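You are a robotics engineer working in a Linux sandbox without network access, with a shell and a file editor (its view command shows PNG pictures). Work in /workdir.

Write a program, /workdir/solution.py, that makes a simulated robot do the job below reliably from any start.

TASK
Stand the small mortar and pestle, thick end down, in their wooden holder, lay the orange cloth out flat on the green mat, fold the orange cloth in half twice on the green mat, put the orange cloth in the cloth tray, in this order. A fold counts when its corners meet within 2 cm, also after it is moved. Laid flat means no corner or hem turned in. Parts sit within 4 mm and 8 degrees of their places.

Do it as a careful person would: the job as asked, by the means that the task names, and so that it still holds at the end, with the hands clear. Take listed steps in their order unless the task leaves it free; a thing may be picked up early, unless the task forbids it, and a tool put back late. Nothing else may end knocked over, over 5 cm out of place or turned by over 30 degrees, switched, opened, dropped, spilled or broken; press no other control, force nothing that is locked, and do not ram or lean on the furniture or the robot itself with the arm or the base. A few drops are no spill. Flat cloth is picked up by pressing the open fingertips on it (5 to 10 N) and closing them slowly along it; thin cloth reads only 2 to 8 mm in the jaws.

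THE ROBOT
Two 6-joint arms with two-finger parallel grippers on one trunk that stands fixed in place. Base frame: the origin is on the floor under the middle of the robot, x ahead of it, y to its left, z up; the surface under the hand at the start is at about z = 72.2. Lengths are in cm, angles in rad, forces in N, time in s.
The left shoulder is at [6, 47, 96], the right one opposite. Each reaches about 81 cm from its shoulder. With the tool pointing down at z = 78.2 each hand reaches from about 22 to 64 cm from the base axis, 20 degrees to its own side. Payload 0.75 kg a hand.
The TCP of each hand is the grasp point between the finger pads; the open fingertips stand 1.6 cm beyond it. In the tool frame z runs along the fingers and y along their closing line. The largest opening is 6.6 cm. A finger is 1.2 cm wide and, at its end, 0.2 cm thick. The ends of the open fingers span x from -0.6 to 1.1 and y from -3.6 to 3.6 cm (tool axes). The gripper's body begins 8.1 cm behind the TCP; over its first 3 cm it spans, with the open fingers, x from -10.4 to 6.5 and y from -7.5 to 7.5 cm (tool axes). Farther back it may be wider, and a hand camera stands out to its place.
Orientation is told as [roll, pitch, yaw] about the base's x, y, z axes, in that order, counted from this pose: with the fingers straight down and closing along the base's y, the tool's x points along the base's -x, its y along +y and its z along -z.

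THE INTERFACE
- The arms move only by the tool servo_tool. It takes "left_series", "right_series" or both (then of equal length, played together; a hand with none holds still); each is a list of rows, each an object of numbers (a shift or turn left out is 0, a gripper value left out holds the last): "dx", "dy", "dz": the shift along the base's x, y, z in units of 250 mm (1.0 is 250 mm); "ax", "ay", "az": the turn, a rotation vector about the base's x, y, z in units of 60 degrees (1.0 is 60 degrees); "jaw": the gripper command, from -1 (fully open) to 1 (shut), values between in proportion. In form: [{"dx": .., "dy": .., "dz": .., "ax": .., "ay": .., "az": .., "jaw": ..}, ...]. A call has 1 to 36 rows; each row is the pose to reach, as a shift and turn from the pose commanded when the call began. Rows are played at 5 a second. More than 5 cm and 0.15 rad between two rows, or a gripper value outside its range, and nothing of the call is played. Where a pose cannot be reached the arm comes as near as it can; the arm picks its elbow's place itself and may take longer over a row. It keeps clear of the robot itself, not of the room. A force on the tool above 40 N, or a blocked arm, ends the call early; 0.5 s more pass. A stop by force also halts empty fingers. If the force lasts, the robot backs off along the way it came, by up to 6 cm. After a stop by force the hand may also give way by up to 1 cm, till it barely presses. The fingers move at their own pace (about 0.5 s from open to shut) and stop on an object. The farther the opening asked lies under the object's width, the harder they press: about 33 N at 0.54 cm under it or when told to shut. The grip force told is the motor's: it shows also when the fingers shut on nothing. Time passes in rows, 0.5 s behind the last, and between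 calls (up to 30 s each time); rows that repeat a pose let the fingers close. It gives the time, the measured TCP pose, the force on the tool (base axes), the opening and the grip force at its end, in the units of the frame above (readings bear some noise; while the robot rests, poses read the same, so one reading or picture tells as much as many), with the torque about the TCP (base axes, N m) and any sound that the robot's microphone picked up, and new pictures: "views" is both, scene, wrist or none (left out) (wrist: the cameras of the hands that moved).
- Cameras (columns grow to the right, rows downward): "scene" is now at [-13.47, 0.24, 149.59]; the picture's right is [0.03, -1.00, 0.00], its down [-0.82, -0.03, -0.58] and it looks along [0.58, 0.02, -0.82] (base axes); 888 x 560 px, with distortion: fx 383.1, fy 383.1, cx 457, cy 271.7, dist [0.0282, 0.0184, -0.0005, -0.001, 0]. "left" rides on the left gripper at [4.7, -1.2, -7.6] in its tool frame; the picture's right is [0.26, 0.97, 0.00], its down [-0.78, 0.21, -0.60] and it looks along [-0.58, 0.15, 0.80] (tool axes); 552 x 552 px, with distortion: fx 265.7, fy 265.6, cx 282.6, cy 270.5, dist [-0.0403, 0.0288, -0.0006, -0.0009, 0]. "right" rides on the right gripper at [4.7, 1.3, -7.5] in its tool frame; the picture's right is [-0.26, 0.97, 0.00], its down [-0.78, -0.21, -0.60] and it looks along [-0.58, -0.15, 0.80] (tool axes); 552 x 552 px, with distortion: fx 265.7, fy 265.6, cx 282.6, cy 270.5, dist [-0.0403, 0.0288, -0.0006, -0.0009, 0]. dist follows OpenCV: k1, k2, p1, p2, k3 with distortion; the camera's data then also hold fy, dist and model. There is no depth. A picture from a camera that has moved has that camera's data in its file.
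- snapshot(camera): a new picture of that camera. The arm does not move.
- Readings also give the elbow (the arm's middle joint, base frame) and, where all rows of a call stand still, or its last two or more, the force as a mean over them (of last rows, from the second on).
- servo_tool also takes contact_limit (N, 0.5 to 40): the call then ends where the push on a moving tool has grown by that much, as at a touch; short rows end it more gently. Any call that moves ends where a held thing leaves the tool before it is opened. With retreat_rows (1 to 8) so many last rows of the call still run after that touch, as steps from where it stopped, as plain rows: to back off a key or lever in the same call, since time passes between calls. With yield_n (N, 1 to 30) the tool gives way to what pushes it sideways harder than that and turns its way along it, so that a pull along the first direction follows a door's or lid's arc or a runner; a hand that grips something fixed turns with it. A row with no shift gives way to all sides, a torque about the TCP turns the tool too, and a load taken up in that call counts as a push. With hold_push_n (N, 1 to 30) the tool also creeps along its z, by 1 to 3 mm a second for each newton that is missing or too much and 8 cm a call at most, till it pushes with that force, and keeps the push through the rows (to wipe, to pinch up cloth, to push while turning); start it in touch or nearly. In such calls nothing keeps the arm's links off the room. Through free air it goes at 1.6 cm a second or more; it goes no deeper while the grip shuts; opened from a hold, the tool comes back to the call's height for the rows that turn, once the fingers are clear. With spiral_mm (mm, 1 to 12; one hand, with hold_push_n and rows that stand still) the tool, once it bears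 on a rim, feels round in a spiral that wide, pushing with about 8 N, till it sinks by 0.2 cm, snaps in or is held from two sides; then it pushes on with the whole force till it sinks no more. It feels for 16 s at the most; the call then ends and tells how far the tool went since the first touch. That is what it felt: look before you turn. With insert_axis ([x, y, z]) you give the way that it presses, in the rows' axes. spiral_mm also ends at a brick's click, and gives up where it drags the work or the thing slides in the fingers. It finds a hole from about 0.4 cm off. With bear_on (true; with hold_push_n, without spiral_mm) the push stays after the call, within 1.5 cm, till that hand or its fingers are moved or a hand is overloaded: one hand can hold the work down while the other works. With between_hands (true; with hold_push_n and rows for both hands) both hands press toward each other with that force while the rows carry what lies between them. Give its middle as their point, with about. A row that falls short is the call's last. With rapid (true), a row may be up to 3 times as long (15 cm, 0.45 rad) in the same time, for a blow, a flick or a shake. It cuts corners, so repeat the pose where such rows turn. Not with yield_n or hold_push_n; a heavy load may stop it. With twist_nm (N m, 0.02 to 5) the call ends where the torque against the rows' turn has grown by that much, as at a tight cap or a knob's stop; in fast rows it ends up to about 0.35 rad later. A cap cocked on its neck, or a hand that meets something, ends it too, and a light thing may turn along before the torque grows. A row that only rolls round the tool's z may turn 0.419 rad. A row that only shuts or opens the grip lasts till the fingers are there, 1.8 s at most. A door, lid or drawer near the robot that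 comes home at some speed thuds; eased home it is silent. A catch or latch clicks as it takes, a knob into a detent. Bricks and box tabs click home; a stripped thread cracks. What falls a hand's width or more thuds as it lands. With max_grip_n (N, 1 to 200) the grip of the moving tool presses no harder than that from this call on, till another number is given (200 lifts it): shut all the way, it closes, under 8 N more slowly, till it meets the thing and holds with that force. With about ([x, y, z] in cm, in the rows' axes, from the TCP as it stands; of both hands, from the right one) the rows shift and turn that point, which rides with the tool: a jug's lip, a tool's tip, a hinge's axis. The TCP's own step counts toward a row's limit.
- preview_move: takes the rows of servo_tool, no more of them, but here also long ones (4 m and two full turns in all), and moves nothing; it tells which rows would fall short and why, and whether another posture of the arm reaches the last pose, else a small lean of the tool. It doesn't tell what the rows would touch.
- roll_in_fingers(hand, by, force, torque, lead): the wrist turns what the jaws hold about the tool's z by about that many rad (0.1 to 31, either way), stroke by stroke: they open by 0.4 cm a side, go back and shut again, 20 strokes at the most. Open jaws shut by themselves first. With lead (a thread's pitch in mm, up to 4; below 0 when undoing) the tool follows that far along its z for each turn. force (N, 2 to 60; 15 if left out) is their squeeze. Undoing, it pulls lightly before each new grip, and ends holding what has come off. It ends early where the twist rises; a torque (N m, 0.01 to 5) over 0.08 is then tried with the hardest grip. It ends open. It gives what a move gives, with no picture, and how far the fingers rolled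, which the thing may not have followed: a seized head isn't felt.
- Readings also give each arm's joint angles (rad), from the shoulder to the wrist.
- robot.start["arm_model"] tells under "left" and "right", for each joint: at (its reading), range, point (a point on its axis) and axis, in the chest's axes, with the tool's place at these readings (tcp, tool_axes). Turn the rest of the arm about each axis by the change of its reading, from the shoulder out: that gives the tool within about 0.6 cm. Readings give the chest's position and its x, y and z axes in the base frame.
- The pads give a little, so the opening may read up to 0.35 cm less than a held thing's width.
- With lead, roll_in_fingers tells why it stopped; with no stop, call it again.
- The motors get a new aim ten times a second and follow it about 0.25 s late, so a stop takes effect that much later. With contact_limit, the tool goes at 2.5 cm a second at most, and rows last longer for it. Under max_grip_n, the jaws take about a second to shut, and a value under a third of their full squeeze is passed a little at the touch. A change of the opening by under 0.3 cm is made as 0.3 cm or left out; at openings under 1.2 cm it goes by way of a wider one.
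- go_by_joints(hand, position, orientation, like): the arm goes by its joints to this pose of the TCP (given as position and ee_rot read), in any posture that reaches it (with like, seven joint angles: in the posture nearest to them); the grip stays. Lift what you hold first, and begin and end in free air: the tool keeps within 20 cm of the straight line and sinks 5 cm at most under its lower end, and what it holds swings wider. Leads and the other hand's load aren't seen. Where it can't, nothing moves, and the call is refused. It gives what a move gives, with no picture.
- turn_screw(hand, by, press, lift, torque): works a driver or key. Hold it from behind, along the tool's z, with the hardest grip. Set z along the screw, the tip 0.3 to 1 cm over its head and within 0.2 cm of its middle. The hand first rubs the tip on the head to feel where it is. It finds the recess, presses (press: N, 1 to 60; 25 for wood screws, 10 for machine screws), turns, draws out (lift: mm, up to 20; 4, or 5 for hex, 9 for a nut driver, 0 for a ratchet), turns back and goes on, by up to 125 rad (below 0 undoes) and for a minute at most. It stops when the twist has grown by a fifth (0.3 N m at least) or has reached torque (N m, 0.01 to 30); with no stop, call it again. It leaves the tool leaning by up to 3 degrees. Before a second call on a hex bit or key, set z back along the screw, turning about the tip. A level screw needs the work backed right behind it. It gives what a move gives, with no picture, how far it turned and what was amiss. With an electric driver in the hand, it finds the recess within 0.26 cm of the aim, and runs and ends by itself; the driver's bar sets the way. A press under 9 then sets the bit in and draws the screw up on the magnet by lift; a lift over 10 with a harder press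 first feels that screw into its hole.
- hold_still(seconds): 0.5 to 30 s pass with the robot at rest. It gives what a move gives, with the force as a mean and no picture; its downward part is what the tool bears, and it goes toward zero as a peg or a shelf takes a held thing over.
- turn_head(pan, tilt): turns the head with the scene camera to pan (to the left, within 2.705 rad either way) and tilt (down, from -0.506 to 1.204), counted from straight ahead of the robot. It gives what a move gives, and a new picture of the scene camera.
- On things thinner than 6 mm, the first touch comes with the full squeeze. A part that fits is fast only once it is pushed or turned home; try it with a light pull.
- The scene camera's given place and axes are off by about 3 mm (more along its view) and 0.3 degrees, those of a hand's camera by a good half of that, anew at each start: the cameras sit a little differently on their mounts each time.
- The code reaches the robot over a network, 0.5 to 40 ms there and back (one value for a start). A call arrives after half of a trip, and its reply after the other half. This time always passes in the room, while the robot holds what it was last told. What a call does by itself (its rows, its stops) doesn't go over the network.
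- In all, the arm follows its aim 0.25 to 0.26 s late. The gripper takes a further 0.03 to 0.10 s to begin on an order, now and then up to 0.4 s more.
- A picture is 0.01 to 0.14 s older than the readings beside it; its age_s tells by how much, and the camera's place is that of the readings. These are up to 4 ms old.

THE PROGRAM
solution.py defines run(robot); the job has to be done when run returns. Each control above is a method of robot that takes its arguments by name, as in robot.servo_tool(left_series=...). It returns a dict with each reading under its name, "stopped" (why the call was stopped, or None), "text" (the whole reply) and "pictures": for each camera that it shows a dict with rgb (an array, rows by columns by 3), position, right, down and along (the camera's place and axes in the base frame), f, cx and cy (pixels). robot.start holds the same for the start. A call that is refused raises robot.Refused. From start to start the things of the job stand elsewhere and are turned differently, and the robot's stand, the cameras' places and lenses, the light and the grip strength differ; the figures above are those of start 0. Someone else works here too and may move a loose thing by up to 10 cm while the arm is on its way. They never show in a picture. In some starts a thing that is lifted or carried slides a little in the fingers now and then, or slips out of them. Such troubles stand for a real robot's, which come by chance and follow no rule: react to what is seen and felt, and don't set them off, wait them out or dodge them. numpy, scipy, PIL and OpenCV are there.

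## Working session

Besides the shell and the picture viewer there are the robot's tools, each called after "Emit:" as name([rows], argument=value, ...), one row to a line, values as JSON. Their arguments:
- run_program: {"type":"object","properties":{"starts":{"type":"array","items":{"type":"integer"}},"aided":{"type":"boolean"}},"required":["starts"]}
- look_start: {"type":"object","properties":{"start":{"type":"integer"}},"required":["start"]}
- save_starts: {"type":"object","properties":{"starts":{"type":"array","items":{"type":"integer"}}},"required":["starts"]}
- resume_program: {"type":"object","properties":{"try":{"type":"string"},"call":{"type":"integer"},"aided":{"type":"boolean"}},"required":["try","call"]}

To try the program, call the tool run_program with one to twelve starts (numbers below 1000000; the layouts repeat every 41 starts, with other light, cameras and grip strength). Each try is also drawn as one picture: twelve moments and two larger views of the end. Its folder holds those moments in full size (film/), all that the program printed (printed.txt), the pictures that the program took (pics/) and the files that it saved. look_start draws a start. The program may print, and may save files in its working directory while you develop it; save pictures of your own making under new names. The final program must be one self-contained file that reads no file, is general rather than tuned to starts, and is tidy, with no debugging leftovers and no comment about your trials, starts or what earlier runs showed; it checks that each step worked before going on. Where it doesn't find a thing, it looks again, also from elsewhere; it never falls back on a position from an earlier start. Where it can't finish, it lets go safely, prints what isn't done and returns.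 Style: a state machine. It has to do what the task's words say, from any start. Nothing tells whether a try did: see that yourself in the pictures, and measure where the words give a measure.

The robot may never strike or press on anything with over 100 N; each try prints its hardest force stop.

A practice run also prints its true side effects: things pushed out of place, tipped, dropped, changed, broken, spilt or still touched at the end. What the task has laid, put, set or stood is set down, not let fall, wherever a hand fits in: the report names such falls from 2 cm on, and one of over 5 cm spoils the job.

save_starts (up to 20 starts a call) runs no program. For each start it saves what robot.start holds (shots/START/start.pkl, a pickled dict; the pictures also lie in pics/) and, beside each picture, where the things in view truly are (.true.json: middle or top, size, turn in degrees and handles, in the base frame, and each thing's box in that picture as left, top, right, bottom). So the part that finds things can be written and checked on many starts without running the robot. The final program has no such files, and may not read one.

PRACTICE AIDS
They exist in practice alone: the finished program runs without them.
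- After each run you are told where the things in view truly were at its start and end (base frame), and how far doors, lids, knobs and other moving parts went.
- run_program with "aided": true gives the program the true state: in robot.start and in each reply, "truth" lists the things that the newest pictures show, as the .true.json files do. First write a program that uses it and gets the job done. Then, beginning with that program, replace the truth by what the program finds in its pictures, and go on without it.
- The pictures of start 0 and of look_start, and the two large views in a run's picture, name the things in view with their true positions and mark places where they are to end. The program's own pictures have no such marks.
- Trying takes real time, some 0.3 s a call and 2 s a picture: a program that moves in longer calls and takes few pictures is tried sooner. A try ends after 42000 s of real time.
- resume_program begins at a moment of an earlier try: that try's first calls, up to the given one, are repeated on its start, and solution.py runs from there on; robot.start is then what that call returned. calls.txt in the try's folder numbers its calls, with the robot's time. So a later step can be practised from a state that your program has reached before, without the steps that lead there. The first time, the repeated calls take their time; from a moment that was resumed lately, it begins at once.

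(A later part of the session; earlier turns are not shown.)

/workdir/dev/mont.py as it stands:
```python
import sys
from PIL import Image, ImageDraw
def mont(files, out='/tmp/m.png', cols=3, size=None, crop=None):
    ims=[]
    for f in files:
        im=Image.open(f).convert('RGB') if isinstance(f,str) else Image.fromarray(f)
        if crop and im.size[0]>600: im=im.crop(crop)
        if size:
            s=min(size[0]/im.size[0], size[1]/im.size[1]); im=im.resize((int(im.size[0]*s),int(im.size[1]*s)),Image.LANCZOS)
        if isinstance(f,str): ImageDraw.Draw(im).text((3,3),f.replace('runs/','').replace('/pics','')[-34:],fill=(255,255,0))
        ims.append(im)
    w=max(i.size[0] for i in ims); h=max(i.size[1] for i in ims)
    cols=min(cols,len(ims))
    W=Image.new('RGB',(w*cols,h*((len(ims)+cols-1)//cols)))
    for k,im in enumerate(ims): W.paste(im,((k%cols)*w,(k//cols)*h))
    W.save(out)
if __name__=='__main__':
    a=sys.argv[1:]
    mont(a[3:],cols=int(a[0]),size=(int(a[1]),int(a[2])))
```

```bash
cd /workdir && awk -F'[][ ]' '$2>=330 && $2<=420' runs/111_start263/log.txt | cut -c1-200 | head -70; cat src/50_cloth.py
```

```text
[330 t=432 r=903] LOOK 483 [[15.19, 31.17, 15.41, 32.19], [-0.92, -0.33, -0.75, -0.41]] ([[42.0, 22.1, 73.3], [40.7, 22.5, 73.6], [42.7, -7.5, 72.3], [40.8, -7.9, 73.9]], 0.51, 74.3)
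[330 t=432 r=903] PAIRS [(1, 0, -1.3, 0.4, 0.3), (3, 2, -1.9, -0.4, 1.6)] 2.5
[333 t=440 r=930]   work_fingers  [1.3, 1.89, 2.48, 3.07, 3.66, 4.24, 4.83, 5.42, 6.01, 6.6] 3.0 -> None ([('r', 6.55, (3, [-0.1, -4.2, 0.3]))], [])
[334 t=441 r=934]   iron   [41.03, -7.89] [0.85, -0.53] 2 -> None 
[338 t=453 r=958]   work_fingers  [1.3, 1.89, 2.48, 3.07, 3.66, 4.24, 4.83, 5.42, 6.01, 6.6] 3.0 -> None ([('l', 6.6, (1, [0.2, 2.4, -0.5]))], [])
[339 t=454 r=961]   iron   [41.71, 22.82] [0.8, 0.59] 2 -> None 
[341 t=457 r=964] LOOK 485 [[15.76, 31.05, 15.27, 31.79], [-1.24, -0.29, -0.86, -0.35]] ([[42.4, 21.8, 72.7], [41.0, 22.5, 73.1], [42.8, -7.5, 72.3], [41.6, -8.6, 73.4]], 0.51, 74.0)
[341 t=457 r=964] PAIRS [(1, 0, -1.4, 0.7, 0.4), (3, 2, -1.2, -1.1, 1.1)] 2.0
[341 t=457 r=964] TC ironed [[42.4, 21.8, 72.7], [41.0, 22.5, 73.1], [42.8, -7.5, 72.3], [41.6, -8.6, 73.4]]
[344 t=462 r=969]   edge_depths  [41.94, 22.59] [0.01, 1.0, 1.0, -0.01] -> [1.2, 0.0] 
[344 t=462 r=969]   layer_ends   [25.86, -8.99, 41.61, -8.41, 42.04, 22.64, 26.77, 22.78] 2 -> [40.29, 22.43, 41.93, 21.58, 40.69, 21.79, 41.93, 21.39] 
[344 t=462 r=969]   corner_gap [40.29, 22.43, 41.93, 21.58, 40.69, 21.79, 41.93, 21.39] [[40.29, 21.96]] -> 1.94 ([(1, 0, -1.4, 0.7, 0.4), (3, 2, -1.2, -1.1, 1.1)], 2.0)
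[345 t=467 r=973] checkpoint spread
[347 t=470 r=976]   tip_near   [41.96, 21.67] -> [41.89, 21.52] 
[348 t=470 r=977]   tip_near   [42.0, -7.62] -> [42.52, -8.21] 
[351 t=481 r=1024]   work_fingers  [3.3, 2.89, 2.47, 2.06, 1.65, 1.24, 0.83, 0.41, 0.0] 5.0 -> None ([('l', 0.62, (0, [1.7, 0.6, -1.4])), ('r', 0.25, (2, [-0.3, -1.0, 0.1]))], [2.6, 2.6])
[352 t=482 r=1030]   take_hems   [('P', 'l', [40.6, 19.55], [1.0, 0.0], 0.06, 1), ('P', 'r', [41.11, -6.24], [1.0, 0.0], 0.06, 1)] -> None 
[352 t=482 r=1030] checkpoint lay_from_side
[353 t=486 r=1045]   carry  -> None [('l', 0.17, (0, [1.6, 0.5, -1.4])), ('r', 0.23, (3, [1.6, -0.2, -1.3]))]
[359 t=495 r=1085]   carry  -> None [('l', 0.15, (0, [1.2, 0.3, -1.3])), ('r', 0.2, (2, [-0.6, -0.7, 1.6]))]
[361 t=499 r=1105]   carry  -> None [('l', 0.15, (0, [1.3, 0.5, -1.4])), ('r', 0.17, (3, [1.4, -0.4, -1.2]))]
[362 t=502 r=1121]   carry  -> None [('l', 0.15, (0, [1.2, 0.4, -1.4])), ('r', 0.2, (2, [-0.8, -1.7, 0.1]))]
[364 t=505 r=1133] checkpoint judge_cloth
[366 t=508 r=1149] LOOK 103 [[20.42, 29.64, 1.17, 10.53], [-0.07, -12.01, 0.8, 0.0]] ([[40.4, -40.9, 73.4], [37.4, -17.1, 74.8], [41.5, -43.7, 72.1], [27.8, -43.8, 99.0]], 0.31, 99.0)
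[366 t=508 r=1149] checkpoint spread
[366 t=508 r=1149] checkpoint draw_out
[368 t=512 r=1174]   tip_near   [33.21, -37.89] -> None 
[368 t=512 r=1174] TROUBLE Trouble the cloth is not where it was @ draw_out take_hems hover_over aim hem_near
[369 t=512 r=1176] checkpoint recover
[372 t=519 r=1223] checkpoint judge_cloth
[373 t=519 r=1224] LOOK 94 [[14.53, 24.99, 1.67, 11.62], [0.84, -8.41, 1.19, 0.0]] ([[39.2, -41.8, 73.0], [37.9, -18.4, 74.3], [40.3, -44.8, 72.1], [27.4, -41.9, 99.3]], 0.3, 99.3)
[373 t=519 r=1224] checkpoint draw_out
[375 t=523 r=1246]   tip_near   [31.81, -37.89] -> None 
[375 t=523 r=1246] TROUBLE Trouble the cloth is not where it was @ draw_out take_hems hover_over aim hem_near
[376 t=523 r=1248] checkpoint recover
[380 t=529 r=1286] LOOK 92 [[10.94, 24.29, 22.52, 6.36], [0.13, -3.87, -1.39, -3.36]] ([[39.1, -42.0, 73.1], [37.9, -18.5, 74.2], [40.0, -45.0, 72.1], [27.2, -41.8, 99.4]], 0.29, 99.4)
[380 t=529 r=1286] checkpoint draw_out
[382 t=532 r=1307]   tip_near   [31.91, -37.66] -> None 
[382 t=532 r=1307] TROUBLE Trouble the cloth is not where it was @ draw_out take_hems hover_over aim hem_near
[383 t=532 r=1308] checkpoint recover
[387 t=538 r=1344] LOOK 112 [[12.42, 1.56, 19.95, 21.14], [-0.0, -0.0, -1.55, 0.26]] ([[39.2, -42.0, 73.0], [37.9, -18.7, 73.9], [40.6, -44.7, 72.1], [28.9, -48.3, 67.8]], 0.34, 78.7)
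[387 t=538 r=1344] checkpoint draw_out
[389 t=541 r=1352]   tip_near   [25.02, -37.9] -> None 
[389 t=541 r=1352] TROUBLE Trouble the cloth is not where it was @ draw_out take_hems hover_over aim hem_near
[390 t=541 r=1353] checkpoint recover
[394 t=546 r=1358] LOOK 111 [[12.68, 0.53, 16.92, 20.45], [-0.0, -0.0, 0.53, 0.3]] ([[39.2, -42.0, 72.9], [37.8, -18.7, 73.7], [40.6, -44.7, 72.1], [29.2, -49.1, 68.2]], 0.34, 78.6)
[394 t=546 r=1358] checkpoint draw_out
[396 t=548 r=1361]   tip_near   [24.87, -37.89] -> None 
[399 t=555 r=1403]   work_fingers  [3.3, 2.89, 2.47, 2.06, 1.65, 1.24, 0.83, 0.41, 0.0] 5.0 -> None ([('r', 0.2, None)], [2.6])
[400 t=557 r=1413]   take_hems   [('P', 'r', [26.39, -34.68], [-0.86, 0.52], -0.06, 1)] -> None 
[400 t=557 r=1413] checkpoint lay_from_tip
[401 t=559 r=1426]   carry  -> None [('r', 0.2, None)]
[402 t=562 r=1440]   carry  -> None [('r', 0.2, None)]
[403 t=567 r=1465]   carry  -> None [('r', 0.2, (2, [1.6, -2.3, -0.2]))]
[405 t=570 r=1484] checkpoint judge_cloth
[407 t=574 r=1498] LOOK 192 [[12.55, 13.3, 22.21, 9.78], [-1.09, -1.0, -1.24, -1.28]] ([[31.1, 5.3, 72.4], [41.4, 14.3, 72.5], [34.1, 10.9, 72.3], [25.5, 5.3, 72.9]], 0.19, 79.8)
[407 t=574 r=1498] checkpoint spread
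[409 t=579 r=1503]   tip_near   [42.64, 18.69] -> [41.11, 18.44] 
[410 t=579 r=1504]   tip_near   [37.47, 3.68] -> [37.57, 3.13] 
[413 t=590 r=1557]   work_fingers  [3.3, 2.89, 2.47, 2.06, 1.65, 1.24, 0.83, 0.41, 0.0] 5.0 -> None ([('l', 0.55, (1, [1.7, -1.9, 0.7])), ('r', 0.17, (0, [-2.6, -4.9, -0.2]))], [2.6, 2.6])
[414 t=592 r=1563]   take_hems   [('P', 'l', [39.92, 15.88], [0.95, -0.33], 0.28, -1), ('P', 'r', [37.63, 5.34], [0.95, -0.33], 0.28, -1)] -> None 
[414 t=592 r=1563] checkpoint lay_from_side
[415 t=595 r=1582]   carry  -> None [('l', 0.33, (1, [1.4, -2.5, 0.5])), ('r', 0.17, (0, [-1.9, 2.0, 6.0]))]
# ---------------------------------------------------------------- seeing the cloth

CLOTH_SIDE = 31.2


def warmth(view):
    """How orange each pixel is: below zero on the mat, about zero on grey, and -1 where it is as dark as a finger."""
    red, green, blue = channels(view)
    warm = np.log(red * red / (green * blue)).astype(np.float32)
    vivid = red[(warm > 0.9) & (red > 110)]
    level = np.median(vivid) if len(vivid) > 200 else 180.0
    return np.where((warm < 0) | (red > level * np.interp(warm, (0.5, 1.5), (0.7, 0.4))), np.maximum(warm, -0.9), -1)


def cloth_outline(view, bench, around=None, z=MAT_Z + 0.2):
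    """Outline of the largest orange patch on the table, or round one place, as if it lay at the given height."""
    middle, half, step = (bench.mat[:2] + (1, 7), (26, 53), 0.2) if around is None else (around, (8, 8), 0.1)
    grid = grid_round(middle, half, step, z)
    mask = sample(warmth(view), view.pixels(grid)) > np.where(bench.covers("mat", grid, -1.5), 0.15, 0.52)
    mask &= ~bench.covers("holder", grid, 1.5)
    found = outlines(cv2.morphologyEx(mask.astype(np.uint8), cv2.MORPH_CLOSE, disk(2)), 10 / step ** 2)
    if not found:
        return None
    return resampled(gaussian_filter1d(found[0] * step + grid[0, 0, :2], 1, axis=0, mode="wrap"))


def area_of(outline):
    return cv2.contourArea(outline.astype(np.float32))


def inner_angles(outline, reach=4.0):
    steps = int(reach / OUTLINE_STEP)
    back, forth = (bearing(np.roll(outline, by, 0) - outline) for by in (steps, -steps))
    return (back - forth) % (2 * np.pi)


def tips_of(outline):
    """Indices of the outline's pointed places."""
    angles = gaussian_filter1d(inner_angles(outline, 3.0), 1, mode="wrap")
    sharpest = np.min([np.roll(angles, k) for k in range(-8, 9)], 0)
    return np.nonzero((angles <= sharpest) & (angles < 2.6))[0]


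def depth_inside(outline, points):
    contour = outline.astype(np.float32)
    return np.array([cv2.pointPolygonTest(contour, point, True) for point in np.asarray(points, float).tolist()])


def places_inside(outline, margin, step):
    low, high = outline.min(0), outline.max(0)
    places = np.mgrid[low[0]:high[0]:step, low[1]:high[1]:step].reshape(2, -1).T
    return places[depth_inside(outline, places) > margin]


def shading(view, outline):
    """A function that tells how much darker than its level parts the cloth looks in given places."""
    red = channels(view)[0]

    def brightness(places):
        return sample(red, view.pixels_at(places, MAT_Z + 0.2))

    level = np.percentile(brightness(places_inside(outline, 0.5, 0.8)), 65)
    return lambda places: 1 - brightness(places) / level


def likely_hems(outline, shade):
    """Stretches between tips: how unlike a whole hem, or else a diagonal, each looks, its ends, and their angles."""
    angles = inner_angles(outline)
    for first, second in product(tips_of(outline), repeat=2):
        ends, at_ends = outline[[first, second]], angles[[first, second]]
        inward, length = left_of(unit(ends[1] - ends[0])), norm(ends[1] - ends[0])
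        between = np.roll(outline, -first, 0)[:(second - first) % len(outline) + 1]
        offsets = np.abs((between - ends[0]) @ inward)
        if length > 14 and max(offsets[12], offsets[-13]) < 2.2:
            rounded = np.clip(shade(between[6:-6] + 0.5 * inward).mean() - 0.06, 0, 0.1)
            as_hem = 0.06 * abs(length - CLOTH_SIDE) + 0.2 * max(0, length - CLOTH_SIDE - 1)
            as_hem += 0.8 * np.abs(at_ends - 1.62).sum() + 0.3 * offsets.max() + 10 * rounded
            yield min(as_hem, 1.8 + 0.1 * max(0, 38 - length) + 0.1 * offsets.max()), ends, at_ends


def rectangle_of(outline):
    """Near right, far right, far left and near left corner of the four lines that an outline follows."""
    angle = wrap(np.radians(cv2.minAreaRect(outline.astype(np.float32))[2]), np.pi / 2)
    lines = []
    for normal in turned(MAT_NORMALS, angle):
        out, along = outline @ normal, outline @ left_of(normal)
        central = np.abs(2 * along - along.max() - along.min()) < 0.8 * np.ptp(along)
        lines.append(fit_line(outline[central & (out > out.max() - 0.3 * np.ptp(out))]))
    return np.array([crossing(lines[i - 1], lines[i]) for i in range(4)])


def side_lengths(corners):
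    return norm(np.roll(corners, -1, 0) - corners)


def forward_of(corners):
    return unit(corners[1] + corners[2] - corners[0] - corners[3])


def corner_of(outline, corners, i):
    """The outline round a corner, the ways out of its two sides, and where these sides cross."""
    normals = unit(corners[i] - corners[[i - 1, i - 3]])
    near = outline[norm(outline - corners[i]) < 4.5]
    return near, normals, np.linalg.solve(normals, (near @ normals.T).max(0))


def bluntness(outline, corners, i):
    near, _, outer = corner_of(outline, corners, i)
    return norm(near - outer).min()


def tucks_of(outline, shade, darkest):
    """Where a nearly square cloth is turned in or up: the place that it should reach, the way there, and how far."""
    corners = rectangle_of(outline)
    lengths, middle = side_lengths(corners), corners.mean(0)
    places = places_inside(outline, 0.5, 0.25)
    dark = places[(shade(places) > darkest) & (depth_inside(outline, places) < 4)]
    tucks = []
    for i, (corner, depth) in enumerate(zip(corners, depth_inside(outline, corners))):
        near = norm(dark - corner) < 7
        if depth < -1.2 or near.sum() > 6 or bluntness(outline, corners, i) > 0.9:
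            tucks.append((corner, unit(corner - middle), max(1.5, -depth)))
        dark = dark[~near]
    ways = unit(np.roll(corners, -1, 0) - corners)
    shares = np.linspace(0.05, 0.95, 5)
    hems = [corners[i] + np.outer(shares * lengths[i], ways[i]) for i in range(4)]
    insets = np.arange(0.5, 4, 0.25)[:, None, None]
    unevenness = [shade(hems[i] + insets * left_of(ways[i])).std(0).sum() for i in range(4)]
    for i in np.argsort(unevenness)[::-1]:
        missing = CLOTH_SIDE - np.interp(shares, (0, 1), lengths[[i - 1, i - 3]])
        if missing.max() > 1.4:
            out = -left_of(ways[i])
            return [(place + short * out, out, short) for place, short in zip(hems[i], missing) if short > 0.8] + tucks
    return tucks + [(place, -left_of(way), 1.5) for hem, way in zip(hems, ways) for place in hem[1:-1]
                    if np.sum(norm(dark - place) < 4) > 15]


def tip_near(view, bench, xy, reach=4.0):
    """The cloth's tip near a place, seen from close by, or None."""
    outline = cloth_outline(view, bench, xy)
    tips = [] if outline is None else [i for i in tips_of(outline) if norm(outline[i] - xy) < reach]
    if not tips:
        return None
    angles = inner_angles(outline)
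    best = min(tips, key=lambda i: norm(outline[i] - xy) + 2 * angles[i])
    sides = [fit_line(np.roll(outline, -best, 0)[way * np.arange(4, 15)]) for way in (1, -1)]
    sharp = crossing(*sides)
    return sharp if norm(sharp - outline[best]) < 1.0 else outline[best]


def hem_near(view, bench, xy, out):
    """Where a line through a place leaves the cloth on its way out, seen from close by."""
    outline = cloth_outline(view, bench, xy)
    edge = np.empty((0, 2)) if outline is None else outline - xy
    edge = edge[(np.abs(edge @ left_of(out)) < 0.7) & (np.abs(edge @ out) < 3)] @ out
    if not len(edge):
        raise Trouble("the cloth is not where it was")
    return xy + out * edge.max()


def far_corner(view, bench, xy, along, out):
    """Where a corner near a place lies, going by the hem that runs along from it, as its tip may curl up; or None."""
    tip = tip_near(view, bench, xy, 6.0)
    return None if tip is None else 0.35 * tip + 0.65 * (hem_near(view, bench, tip + 7 * along, out) - 7 * along)


def edge_depths(view, corner, normals):
    """How far inside either side of a corner the thin shadow of a layer's edge runs."""
    step = 0.05
    depths = grid_round(np.full(2, 2.5), (3, 3), step, 0.0)[..., :2]
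    pixels = view.pixels_at(corner - depths @ normals, MAT_Z + 0.3)
    cloth = cv2.erode((sample(warmth(view), pixels) > 0.15).astype(np.uint8), disk(5))
    level = cv2.GaussianBlur(sample(np.log(channels(view, 0.5)[0]), pixels), (0, 0), 1.0)
    slope = np.stack(np.gradient(level, step)[::-1], -1) * cloth[..., None]
    offsets, found = grid_round(np.zeros(2), (1.5, 1.5), step, 0.0)[..., :2], np.zeros(2)
    for way in heading(np.linspace(-0.3, np.pi / 2 + 0.3, 22)):
        narrow, wide = (np.exp(-(offsets @ way / width) ** 2 - (offsets @ left_of(way)) ** 2) for width in (0.06, 0.35))
        edges = cv2.filter2D(slope @ way, -1, narrow / narrow.sum() - wide / wide.sum()) > 0.22
        found[way.argmax()] = depths[edges][:, way.argmax()].max(initial=found[way.argmax()])
    return found


def close_outline(view, bench, corner):
    outline = cloth_outline(view, bench, corner)
    if outline is None or norm(outline - corner).min() > 4:
        raise Trouble("a corner of the cloth is missing")
    return outline


def corner_turned_in(view, bench, corners, i):
    return bluntness(close_outline(view, bench, corners[i]), corners, i) > 1.15


def notches_near(view, bench, corner):
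    """The steps in the outline, if any, where one layer's corner stands out beyond another's side."""
    outline = close_outline(view, bench, corner)
    free = sample(clear_of_fingers(view).astype(np.float32), view.pixels_at(outline, MAT_Z + 0.2)) > 0.5
    hollow, distance = inner_angles(outline, 0.5) - np.pi, norm(outline - corner)
    pointed = np.max([-np.roll(hollow, k) * (np.roll(distance, k) > np.roll(distance, -k)) for k in range(-3, 4)], 0)
    deepest = np.max([np.roll(hollow, k) for k in range(-2, 3)], 0)
    return outline[free & (distance < 4) & (hollow >= np.maximum(deepest, 0.3)) & (pointed > 0.38)]


def layer_ends(view, bench, corners, i):
    """The places at a corner where a close picture shows layers to end; the last is that of the top layer."""
    near, normals, outer = corner_of(close_outline(view, bench, corners[i]), corners, i)
    tips = near[np.argmax(near @ (normals + 0.35 * normals[::-1]).T, 0)]
    return np.vstack([tips, notches_near(view, bench, outer), outer - edge_depths(view, outer, normals) @ normals])


def corner_gap(ends, covered):
    """How far apart the layers' ends lie, counting in those that were seen before the fold covered them."""
    ends = np.vstack([ends, *covered])
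    return norm(ends[:, None] - ends).max()
```

```bash
cd /workdir && ls runs/111_start263/v | awk -F_ '$1>=358 && $1<=390' | tr '\n' ' '; sed -n 360,368p runs/111_start263/calls.txt | cut -c1-400; grep -n "" runs/111_start263/trace.txt | sed -n 358,370p | cut -c1-300; cat dev/vw.py | head -60
```

```text
360_scene.pkl 366_scene.pkl 368_right.pkl 369_scene.pkl 373_scene.pkl 375_right.pkl 376_scene.pkl 380_scene.pkl 382_right.pkl 383_scene.pkl 387_scene.pkl 389_right.pkl 390_scene.pkl 360 494.8 s snapshot
361 498.7 s servo_tool
362 502.4 s servo_tool
363 503.2 s servo_tool
364 504.8 s servo_tool
365 508.3 s servo_tool
366 508.4 s snapshot
367 512.3 s servo_tool
368 512.3 s snapshot
358:358 servo_tool 489.4 | l [36.13, 19.58, 107.78] F[-6.9, 5.9, -6.1] w0.15 | r [36.3, -8.07, 108.25] F[-8.8, -9.7, -6.8] w0.2 
359:359 servo_tool 494.8 | l [56.28, 19.83, 75.06] F[-9.1, 5.0, 4.1] w0.15 | r [56.77, -8.15, 75.22] F[-13.8, -9.4, 4.8] w0.2 
360:360 snapshot None scene
361:361 servo_tool 498.7 | l [22.27, 19.78, 105.46] F[1.0, -1.9, -5.1] w0.15 | r [22.61, -7.94, 105.92] F[2.8, 6.9, -1.5] w0.17 
362:362 servo_tool 502.4 | l [42.48, 19.74, 75.18] F[-5.6, 2.2, 3.7] w0.15 | r [42.96, -8.13, 75.49] F[-5.7, -5.8, 3.8] w0.2 
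363:363 servo_tool 503.2 | l [43.5, 20.0, 74.89] F[-6.8, 4.4, 2.3] w1.65 | r [43.84, -8.16, 75.03] F[-7.7, -8.7, 3.0] w1.6 
364:364 servo_tool 504.8 | l [46.79, 20.14, 75.01] F[-6.4, 3.0, 4.3] w1.65 | r [47.23, -8.23, 75.22] F[-8.4, -7.8, 3.2] w1.6 
365:365 servo_tool 508.3 | l [29.1, 43.49, 99.7] F[0.3, -0.6, -4.9] w1.65 | r [28.66, -43.23, 99.56] F[6.2, 1.8, -0.5] w1.6 
366:366 snapshot None scene
367:367 servo_tool 512.3 | r [34.18, -37.93, 81.23] F[1.4, 0.4, 3.9] w6.6 
368:368 snapshot None right
369:369 snapshot None scene
370:370 servo_tool 514.6 | l [29.09, 43.66, 99.79] F[2.1, 0.6, -4.2] w6.6 | r [34.07, -37.95, 81.09] F[1.3, 0.4, 3.4] w6.6 
import sys,pickle,glob,os
sys.path.insert(0,'/workdir/dev')
from sol import *
import sol
from mont import mont
np.set_printoptions(precision=2, suppress=True, linewidth=200)
def load(f):
    d=pickle.load(open(f,'rb')); v=View.__new__(View); v.__dict__.update(d)
    v.rgb=np.ascontiguousarray(cv2.imdecode(d['rgb'],1)[...,::-1]); v.name=f.split('runs/')[-1].replace('/v/',' ').replace('.pkl','').replace('start','s'); return v
def views(run,pat='*'): return [load(f) for f in sorted(glob.glob(f'/workdir/runs/{run}/v/{pat}.pkl'))]
def thing(v,name): return next((t for t in (v.truth or []) if name in t['name']),None)
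def pt(u): return tuple(int(round(float(a))) for a in np.clip(u,-5000,5000))
def shown(v,im=None,mark=True):
    im=v.rgb.copy() if im is None else im
    t=thing(v,'orange cloth')
    if t and mark:
        for i,u in enumerate(v.pixels(t['own_corners'])): cv2.circle(im,pt(u),2 if v.tool is None else 4,[(255,0,0),(0,0,255),(255,255,255),(255,0,255)][i],1)
    if v.tool is None:
        c=v.pixels([40,0,84]); r=v.focal[0]*0.42
        im=cv2.getRectSubPix(im,(int(2*r),int(2*r)),tuple(map(float,c))); im=cv2.resize(im,(552,552),interpolation=cv2.INTER_CUBIC)
    cv2.putText(im,v.name,(4,540),0,0.7,(255,255,0),2); return im
class _U(pickle.Unpickler):
    def persistent_load(s,k): return None if k in('SPY','NOTHING') else getattr(sol,k)
def ck(run,n): return _U(open(glob.glob(f'/workdir/runs/{run}/ck/{n:03d}.pkl')[0],'rb')).load()
if __name__=='__main__':
    cols,size=int(sys.argv[1]),int(sys.argv[2])
    vs=[v for a in sys.argv[3:] for v in views(*a.split(':'))]
    mont([shown(v) for v in vs],cols=cols,size=(size,size))
```

```bash
cd /workdir/dev && python3 vw.py 3 552 '111_start263:360*' '111_start263:366*' '111_start263:368*' '111_start263:369*' '111_start263:373*' '111_start263:387*'
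```

```text
(no output)
```

View /tmp/m.png

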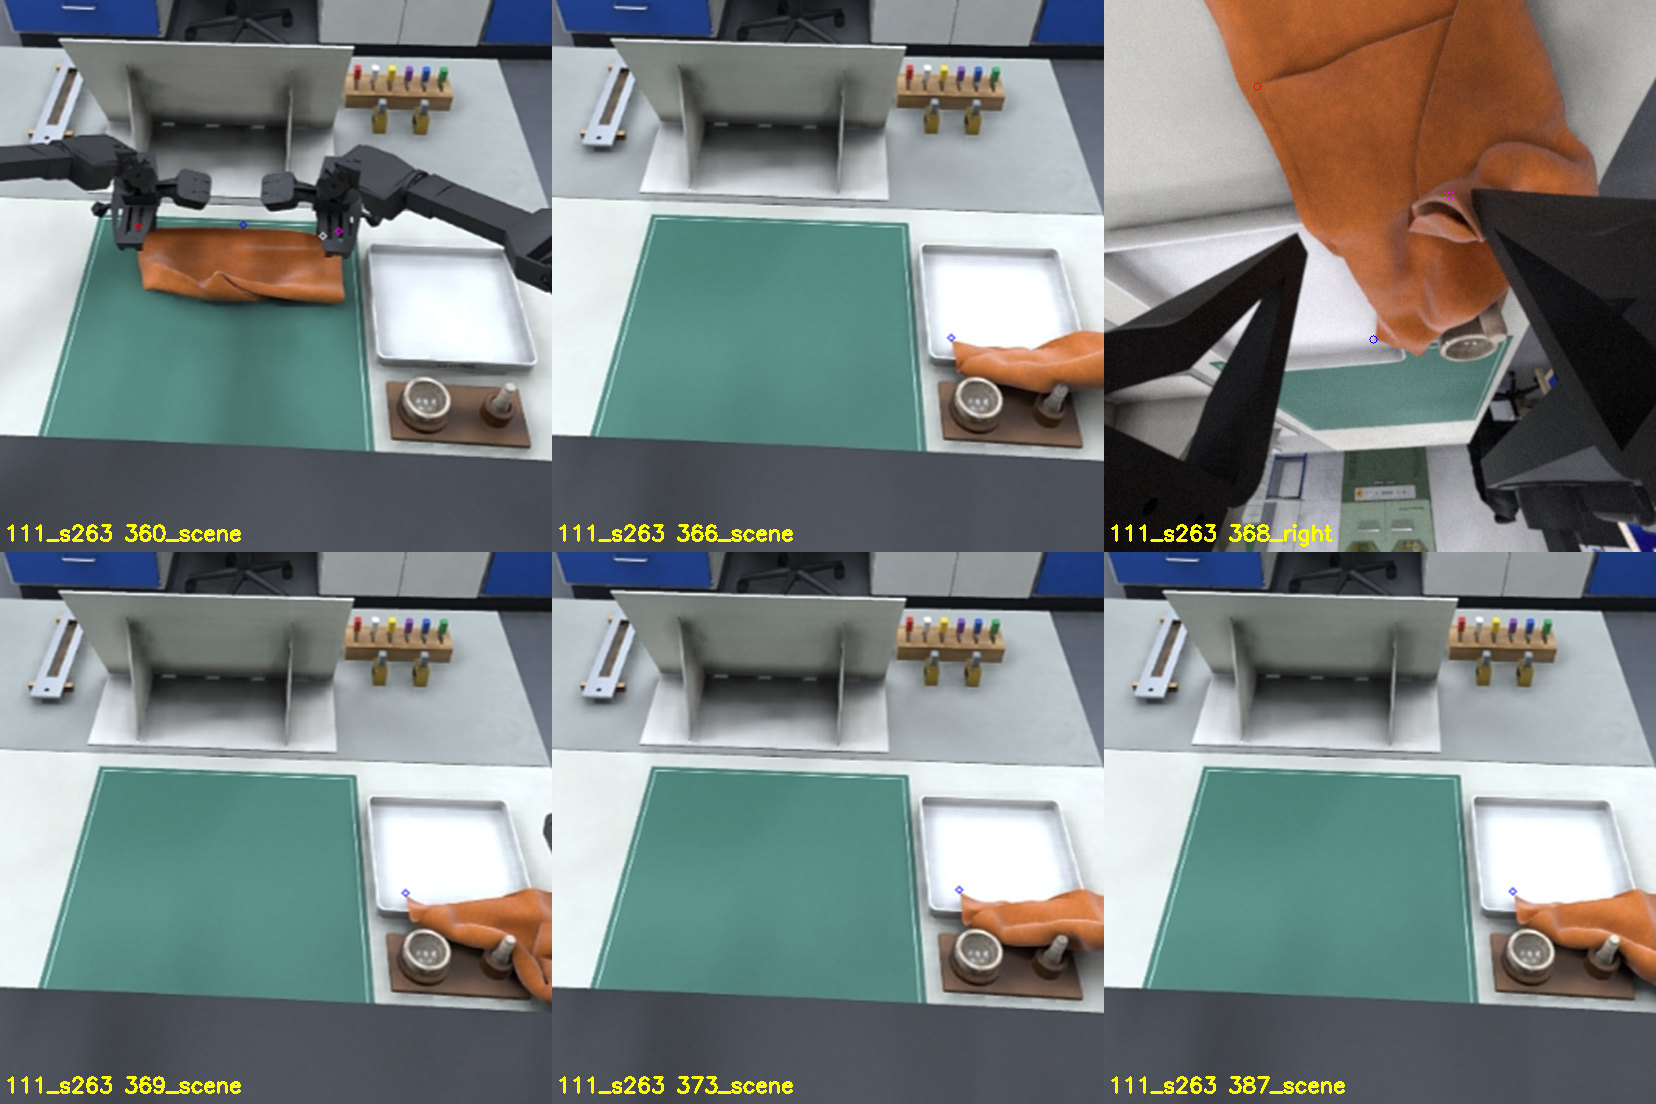

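```bash
cd /workdir && python3 - <<'E'
import glob,re
n=0;lays=0
for f in sorted(glob.glob('runs/*/log.txt')):
    prev=False
    for l in open(f,errors='ignore'):
        if 'checkpoint lay_' in l: lays+=1
        if ' LOOK ' in l:
            m=re.search(r', ([\d.]+)\)\s*$',l)
            if m:
                n+=1
                hi=float(m[1])>86
                if hi and not prev: print(f.split('/')[1],l[:30],m[1])
                prev=hi
print(n,lays)
E
cat src/10_core.py | sed -n 150,416p
```

```text
096_start177 [283 t=449 r=1269] LOOK 129 [[ 98.6
098_start221 [368 t=562 r=1692] LOOK 348 [[ 99.6
101_start230 [681 t=1189 r=2534] LOOK 367 [ 97.3
109_start206 [486 t=920 r=2613] LOOK 443 [[ 98.7
111_start263 [366 t=508 r=1149] LOOK 103 [[ 99.0
10521 2100
        return self.pixels(np.insert(places, 2, z, axis=-1))


class Arm:
    """Kinematics of one arm, with the faults that make it differ from its readings."""

    # Joint offsets, base shift, base tilt, link stretch, camera shift, camera turn.
    FAULT_SPREAD = np.repeat([0.04, 0.25, 0.005, 0.12, 0.2, 0.003], [6, 3, 2, 2, 3, 3])
    NO_FAULTS = np.zeros(len(FAULT_SPREAD))

    def __init__(self, hand, start):
        model = start["arm_model"][hand]
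        chest = np.array(start["chest position"], float)
        self.hand = hand
        self.used = [i for i, axis in enumerate(model["axis"]) if any(axis)]
        self.axis = unit(np.array(model["axis"], float)[self.used])
        self.point = np.array(model["point"], float)[self.used] + chest
        self.at = np.array(model["at"], float)[self.used]
        self.limits = np.array(model["range"], float)[self.used]
        self.tcp = np.array(model["tcp"], float) + chest
        self.axes = Rotation.from_matrix(np.array(model["tool_axes"], float).T).as_matrix()
        self.shoulder = self.point[1]
        self.faults, self.cast = self.NO_FAULTS.copy(), 0.0
        self.drift = np.zeros(6)
        self.read(start)
        camera = View(start["pictures"][hand])
        place, axes, _ = self.chain(self.joints, self.NO_FAULTS)
        self.mount = axes.T @ (camera.place - place), axes.T @ camera.axes
        self.goal = self.measured(0.0)
        self.opening = FULL_OPENING
        self.anchor(self.joints)

    def chain(self, joints, faults):
        """TCP, tool axes and Jacobian."""
        axes, shift = np.eye(3), np.zeros(3)
        hinges, pivots = np.empty((6, 3)), np.empty((6, 3))
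        for i, angle in enumerate(joints + faults[:6] - self.at):
            hinges[i], pivots[i] = axes @ self.axis[i], axes @ self.point[i] + shift
            axes = axes @ turn(self.axis[i] * angle)
            shift = pivots[i] - axes @ self.point[i]
        place = axes @ self.tcp + shift
        jacobian = np.vstack([np.cross(hinges, place - pivots).T, hinges.T])
        place = place + faults[11:13] @ unit(pivots[[2, 4]] - pivots[[1, 2]])
        tilt = turn([faults[9], faults[10], 0])
        return pivots[0] + faults[6:9] + tilt @ (place - pivots[0]), tilt @ axes @ self.axes, jacobian

    def solve(self, place, axes, joints, faults):
        """Joint angles near the given ones for a tool pose."""
        weight = np.repeat([1.0, 20.0], 3)
        for _ in range(40):
            at, now, jacobian = self.chain(joints, faults)
            miss = np.r_[place - at, turn_between(axes, now)] * weight
            if norm(miss) < 0.01:
                break
            jacobian = jacobian * weight[:, None]
            step = np.linalg.solve(jacobian.T @ jacobian + 0.5 * np.eye(6), jacobian.T @ miss)
            joints = joints + step / max(1.0, np.abs(step).max() / 0.3)
        return joints, norm(miss)

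    def joints_for(self, hand_pose, near):
        """Joint angles for a pose; only the wrist's roll may fall a little short of it."""
        axes = tool_axes(hand_pose)
        joints, miss = self.solve(hand_pose[:3] - axes @ FINGERTIP, axes, near, self.faults)
        possible = np.clip(joints, *(self.limits + (0.01, -0.01)).T)
        if miss > 0.3 or np.any(np.abs(joints - possible) > 0.01 + 0.3 * np.eye(6)[5]):
            raise Trouble(f"the {self.hand} hand cannot reach {hand_pose.round(1)}")
        return possible

    def reaches(self, hand_pose):
        """Whether the arm is neither stretched, nor at the shoulder's end, nor straight at the wrist in this pose."""
        upper, fore = norm(self.point[[2, 4]] - self.point[[1, 2]])
        fingers = tool_axes(hand_pose)[:, 2]
        wrist = hand_pose[:3] - (norm(self.tcp - self.point[4]) + FINGERTIP[2]) * fingers - self.shoulder
        span = norm(wrist)
        if span > upper + fore - 2.2:
            return False
        rise = np.arcsin(wrist[2] / span)
        rise += np.arccos(np.clip((upper ** 2 + span ** 2 - fore ** 2) / (2 * upper * span), -1, 1))
        forearm = unit(wrist - upper * np.r_[np.cos(rise) * unit(wrist[:2]), np.sin(rise)])
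        across = np.r_[left_of(unit(wrist[:2])), 0]
        return rise > 0.21 and np.cross(across, forearm) @ fingers + 0.6 * abs(across @ fingers) > 0.2

    def usual_joints(self, hand_pose):
        """Joint angles for a pose in the arm's usual posture, or None."""
        swing = -SIDE[self.hand] * bearing(self.outward(hand_pose))
        usual = np.array([swing, 0.6, 1.5, 0.0, 0.9, swing + SIDE[self.hand] * hand_pose[3]])
        try:
            return self.joints_for(hand_pose, usual)
        except Trouble:
            return None

    def can_take(self, hand_pose):
        """Whether the arm comes to this pose in its usual posture, clear of the joints' ends."""
        joints = self.usual_joints(hand_pose) if self.reaches(hand_pose) else None
        if joints is None:
            return False
        return abs(joints[3]) < 2.0 and 0.15 < joints[4] < self.limits[4, 1] - 0.1 and abs(joints[5]) < 2.9

    def outward(self, xy):
        return unit(np.asarray(xy[:2], float) - self.shoulder[:2])

    def within_reach(self, hand_pose):
        """The pose with the fingers leaning away from the shoulder, or toward it, as far as the reach calls for."""
        for lean in sorted(0.03 * np.arange(-25, 40), key=abs):
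            leaning = shifted(hand_pose, (0, 0), lean * self.outward(hand_pose))
            if self.reaches(leaning):
                return leaning
        raise Trouble(f"the {self.hand} hand cannot reach {hand_pose[:3].round(1)}")

    def read(self, reply):
        axes = Rotation.from_euler("xyz", reply[self.hand + "_ee_rot"]).as_matrix() @ FINGERS_DOWN
        joints = np.array(reply[self.hand + "_joint angles"], float)[self.used]
        self.joints, _ = self.solve(np.array(reply[self.hand + "_position"]), axes, joints, self.NO_FAULTS)
        self.width = reply[self.hand + "_grip_width"]
        self.force = np.array(reply[self.hand + "_contact_force"], float)

    def measured(self, near_yaw=None):
        """The pose that the hand has truly come to."""
        near_yaw = self.goal[3] if near_yaw is None else near_yaw
        place, axes, _ = self.chain(self.joints, self.faults)
        tip = place + axes @ FINGERTIP
        lean = unit(axes[:2, 2]) * np.arccos(np.clip(-axes[2, 2], -1, 1))
        upright = turn([-lean[1], lean[0], 0]) @ axes @ FINGERS_DOWN
        return pose(tip, tip[2], near_yaw + wrap(bearing(upright[:, 0]) - near_yaw), lean)

    def camera(self, joints, faults):
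        place, axes, _ = self.chain(joints, faults)
        return place + axes @ (self.mount[0] + faults[13:16]), axes @ turn(faults[16:19]) @ self.mount[1]

    def lag(self, joints):
        """How far friction and weight keep each joint from its command."""
        place, axes, _ = self.chain(joints, self.NO_FAULTS)
        lever = norm((place - 15 * axes[:, 2] - self.shoulder)[:2]) * np.eye(6)[1]
        return JOINT_FRICTION + SHOULDER_FRICTION_PER_CM * lever, SHOULDER_SAG_PER_CM * lever

    def command(self, joints):
        """The pose to command for the arm to come to these joints."""
        friction, sag = self.lag(joints)
        return self.chain(joints + friction * self.drift - sag, self.NO_FAULTS)[:2]

    def anchor(self, wanted):
        """Takes it that the arm, sent to the wanted joints, has come to rest in free air."""
        self.drift = np.clip(self.drift + (wanted - self.joints) / self.lag(self.joints)[0], -1, 1)
        self.aim = self.command(self.joints)

    def halt(self):
        """After a stop the robot commands the pose that it measures."""
        self.goal = self.measured()
        self.aim = self.chain(self.joints, self.NO_FAULTS)[:2]

    def commands(self, poses, pressing=False):
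        joints = self.joints
        for hand_pose in poses:
            before, joints = joints, self.joints_for(hand_pose, joints)
            if not pressing:
                self.drift = np.clip(self.drift + (joints - before) / 0.001, -1, 1)
            yield self.command(joints)


class Rig:
    """Moves the hands through true poses and takes pictures."""

    def __init__(self, robot):
        self.robot = robot
        self.arms = {hand: Arm(hand, robot.start) for hand in HANDS}
        self.scene_shift = np.zeros(3)

    def look(self, camera):
        reply = self.robot.snapshot(camera=camera)
        view = View(reply["pictures"][camera])
        if camera == "scene":
            view.place += self.scene_shift
        else:
            arm = self.arms[camera]
            if camera + "_position" in reply:
                arm.read(reply)
            view.place, view.axes = arm.camera(arm.joints, arm.faults)
            view.tool, view.cast = arm.chain(arm.joints, arm.faults)[:2], arm.cast
        return view

    def move(self, paths, speed=20.0, openings=None, touching=False, least_time=0.0, **options):
        """Takes hands through their waypoints together; returns why it was stopped, or None."""
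        paths = {hand: np.vstack([self.arms[hand].goal, path]) for hand, path in paths.items()}
        longest = max(map(len, paths.values()))
        paths = {hand: np.pad(path, ((0, longest - len(path)), (0, 0)), "edge") for hand, path in paths.items()}
        steps = np.array([np.diff(path, axis=0) for path in paths.values()])
        spans = np.maximum(norm(steps[..., :3]) / speed, norm(steps[..., 3:]) / 0.62).max(0) + 1e-6
        knots = np.r_[0, np.cumsum(spans)]
        count = int(np.ceil(max(knots[-1] + min(knots[-1], 0.4), least_time) / ROW_TIME))
        pace = np.minimum(np.minimum(np.arange(1, count + 1), np.arange(count, 0, -1)), 3)
        times = np.cumsum(pace) / pace.sum() * knots[-1]
        tracks = {}
        for hand, path in paths.items():
            poses = np.column_stack([np.interp(times, knots, column) for column in path.T])
            arm = self.arms[hand]
            widths = np.linspace(arm.opening, (openings or {}).get(hand, arm.opening), count + 1)[1:]
            tracks[hand] = [(*aim, width) for aim, width in zip(arm.commands(poses, "hold_push_n" in options), widths)]
        stopped = self.play(tracks, **options)
        for hand, path in paths.items():
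            arm = self.arms[hand]
            if not stopped:
                arm.goal = path[-1]
                if not touching:
                    arm.anchor(arm.joints_for(arm.goal, arm.joints))
        return stopped

    def play(self, tracks, **options):
        """Sends tracks of (place, axes, opening) in as many calls and rows as the robot's limits ask for."""
        arms = [self.arms[hand] for hand in tracks]
        ahead = list(zip(*tracks.values()))
        while ahead:
            rows = [np.array([np.r_[np.zeros(6), arm.opening] for arm in arms])]
            while ahead and len(rows) <= MAX_ROWS - 3 and norm(rows[-1][:, 3:6]).max() < 2.6:
                reached = ahead.pop(0)
                row = np.array([np.r_[place - arm.aim[0], turn_between(axes, arm.aim[1]), opening]
                                for arm, (place, axes, opening) in zip(arms, reached)])
                step = row - rows[-1]
                parts = 1 + int(max(norm(step[:, :3]).max() / 4.9, norm(step[:, 3:6]).max() / 0.147))
                rows += list(np.linspace(rows[-1], row, parts + 1)[1:])
            values = np.array(rows[1:]) / ROW_UNITS + np.eye(7)[6]
            reply = self.robot.servo_tool(**options, **{
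                arm.hand + "_series": [dict(zip(ROW_FIELDS, row)) for row in values[:, i].tolist()]
                for i, arm in enumerate(arms)})
            for arm, (place, axes, opening) in zip(arms, reached):
                arm.aim, arm.opening = (place, axes), opening
            for arm in self.arms.values():
                arm.read(reply)
            if reply["stopped"] or "out of reach" in reply["text"]:
                for arm in arms:
                    arm.halt()
                return reply["stopped"] or "a hand fell short"
        return None

    def allows(self, hand, poses):
        """Whether the robot lets a hand go through these poses, for all it knows of its own body."""
        arm, rows = self.arms[hand], []
        for hand_pose in poses:
            joints = arm.usual_joints(hand_pose)
            if joints is None:
                return False
            place, axes = arm.command(joints)
            row = np.r_[place - arm.aim[0], turn_between(axes, arm.aim[1])] / ROW_UNITS[:6]
            rows.append(dict(zip(ROW_FIELDS, row.tolist() + [-1])))
        return "short by" not in self.robot.preview_move(**{hand + "_series": rows})["text"]

    def grip(self, openings, steps=1, **options):
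        """Moves only the fingers."""
        tracks = {}
        for hand, opening in openings.items():
            arm = self.arms[hand]
            tracks[hand] = [(*arm.aim, width) for width in np.linspace(arm.opening, opening, steps + 1)[1:]]
        return self.play(tracks, **options)

    def settle(self, hands, within=0.15):
        """Works off what is left between the hands and their goals."""
        for _ in range(4):
            off = [hand for hand in hands if norm((self.arms[hand].measured() - self.arms[hand].goal)[:3]) > within]
            if not off:
                return
            self.move({hand: self.arms[hand].goal for hand in off})

    def wait(self, seconds):
        reply = self.robot.hold_still(seconds=seconds)
        for arm in self.arms.values():
            arm.read(reply)
```

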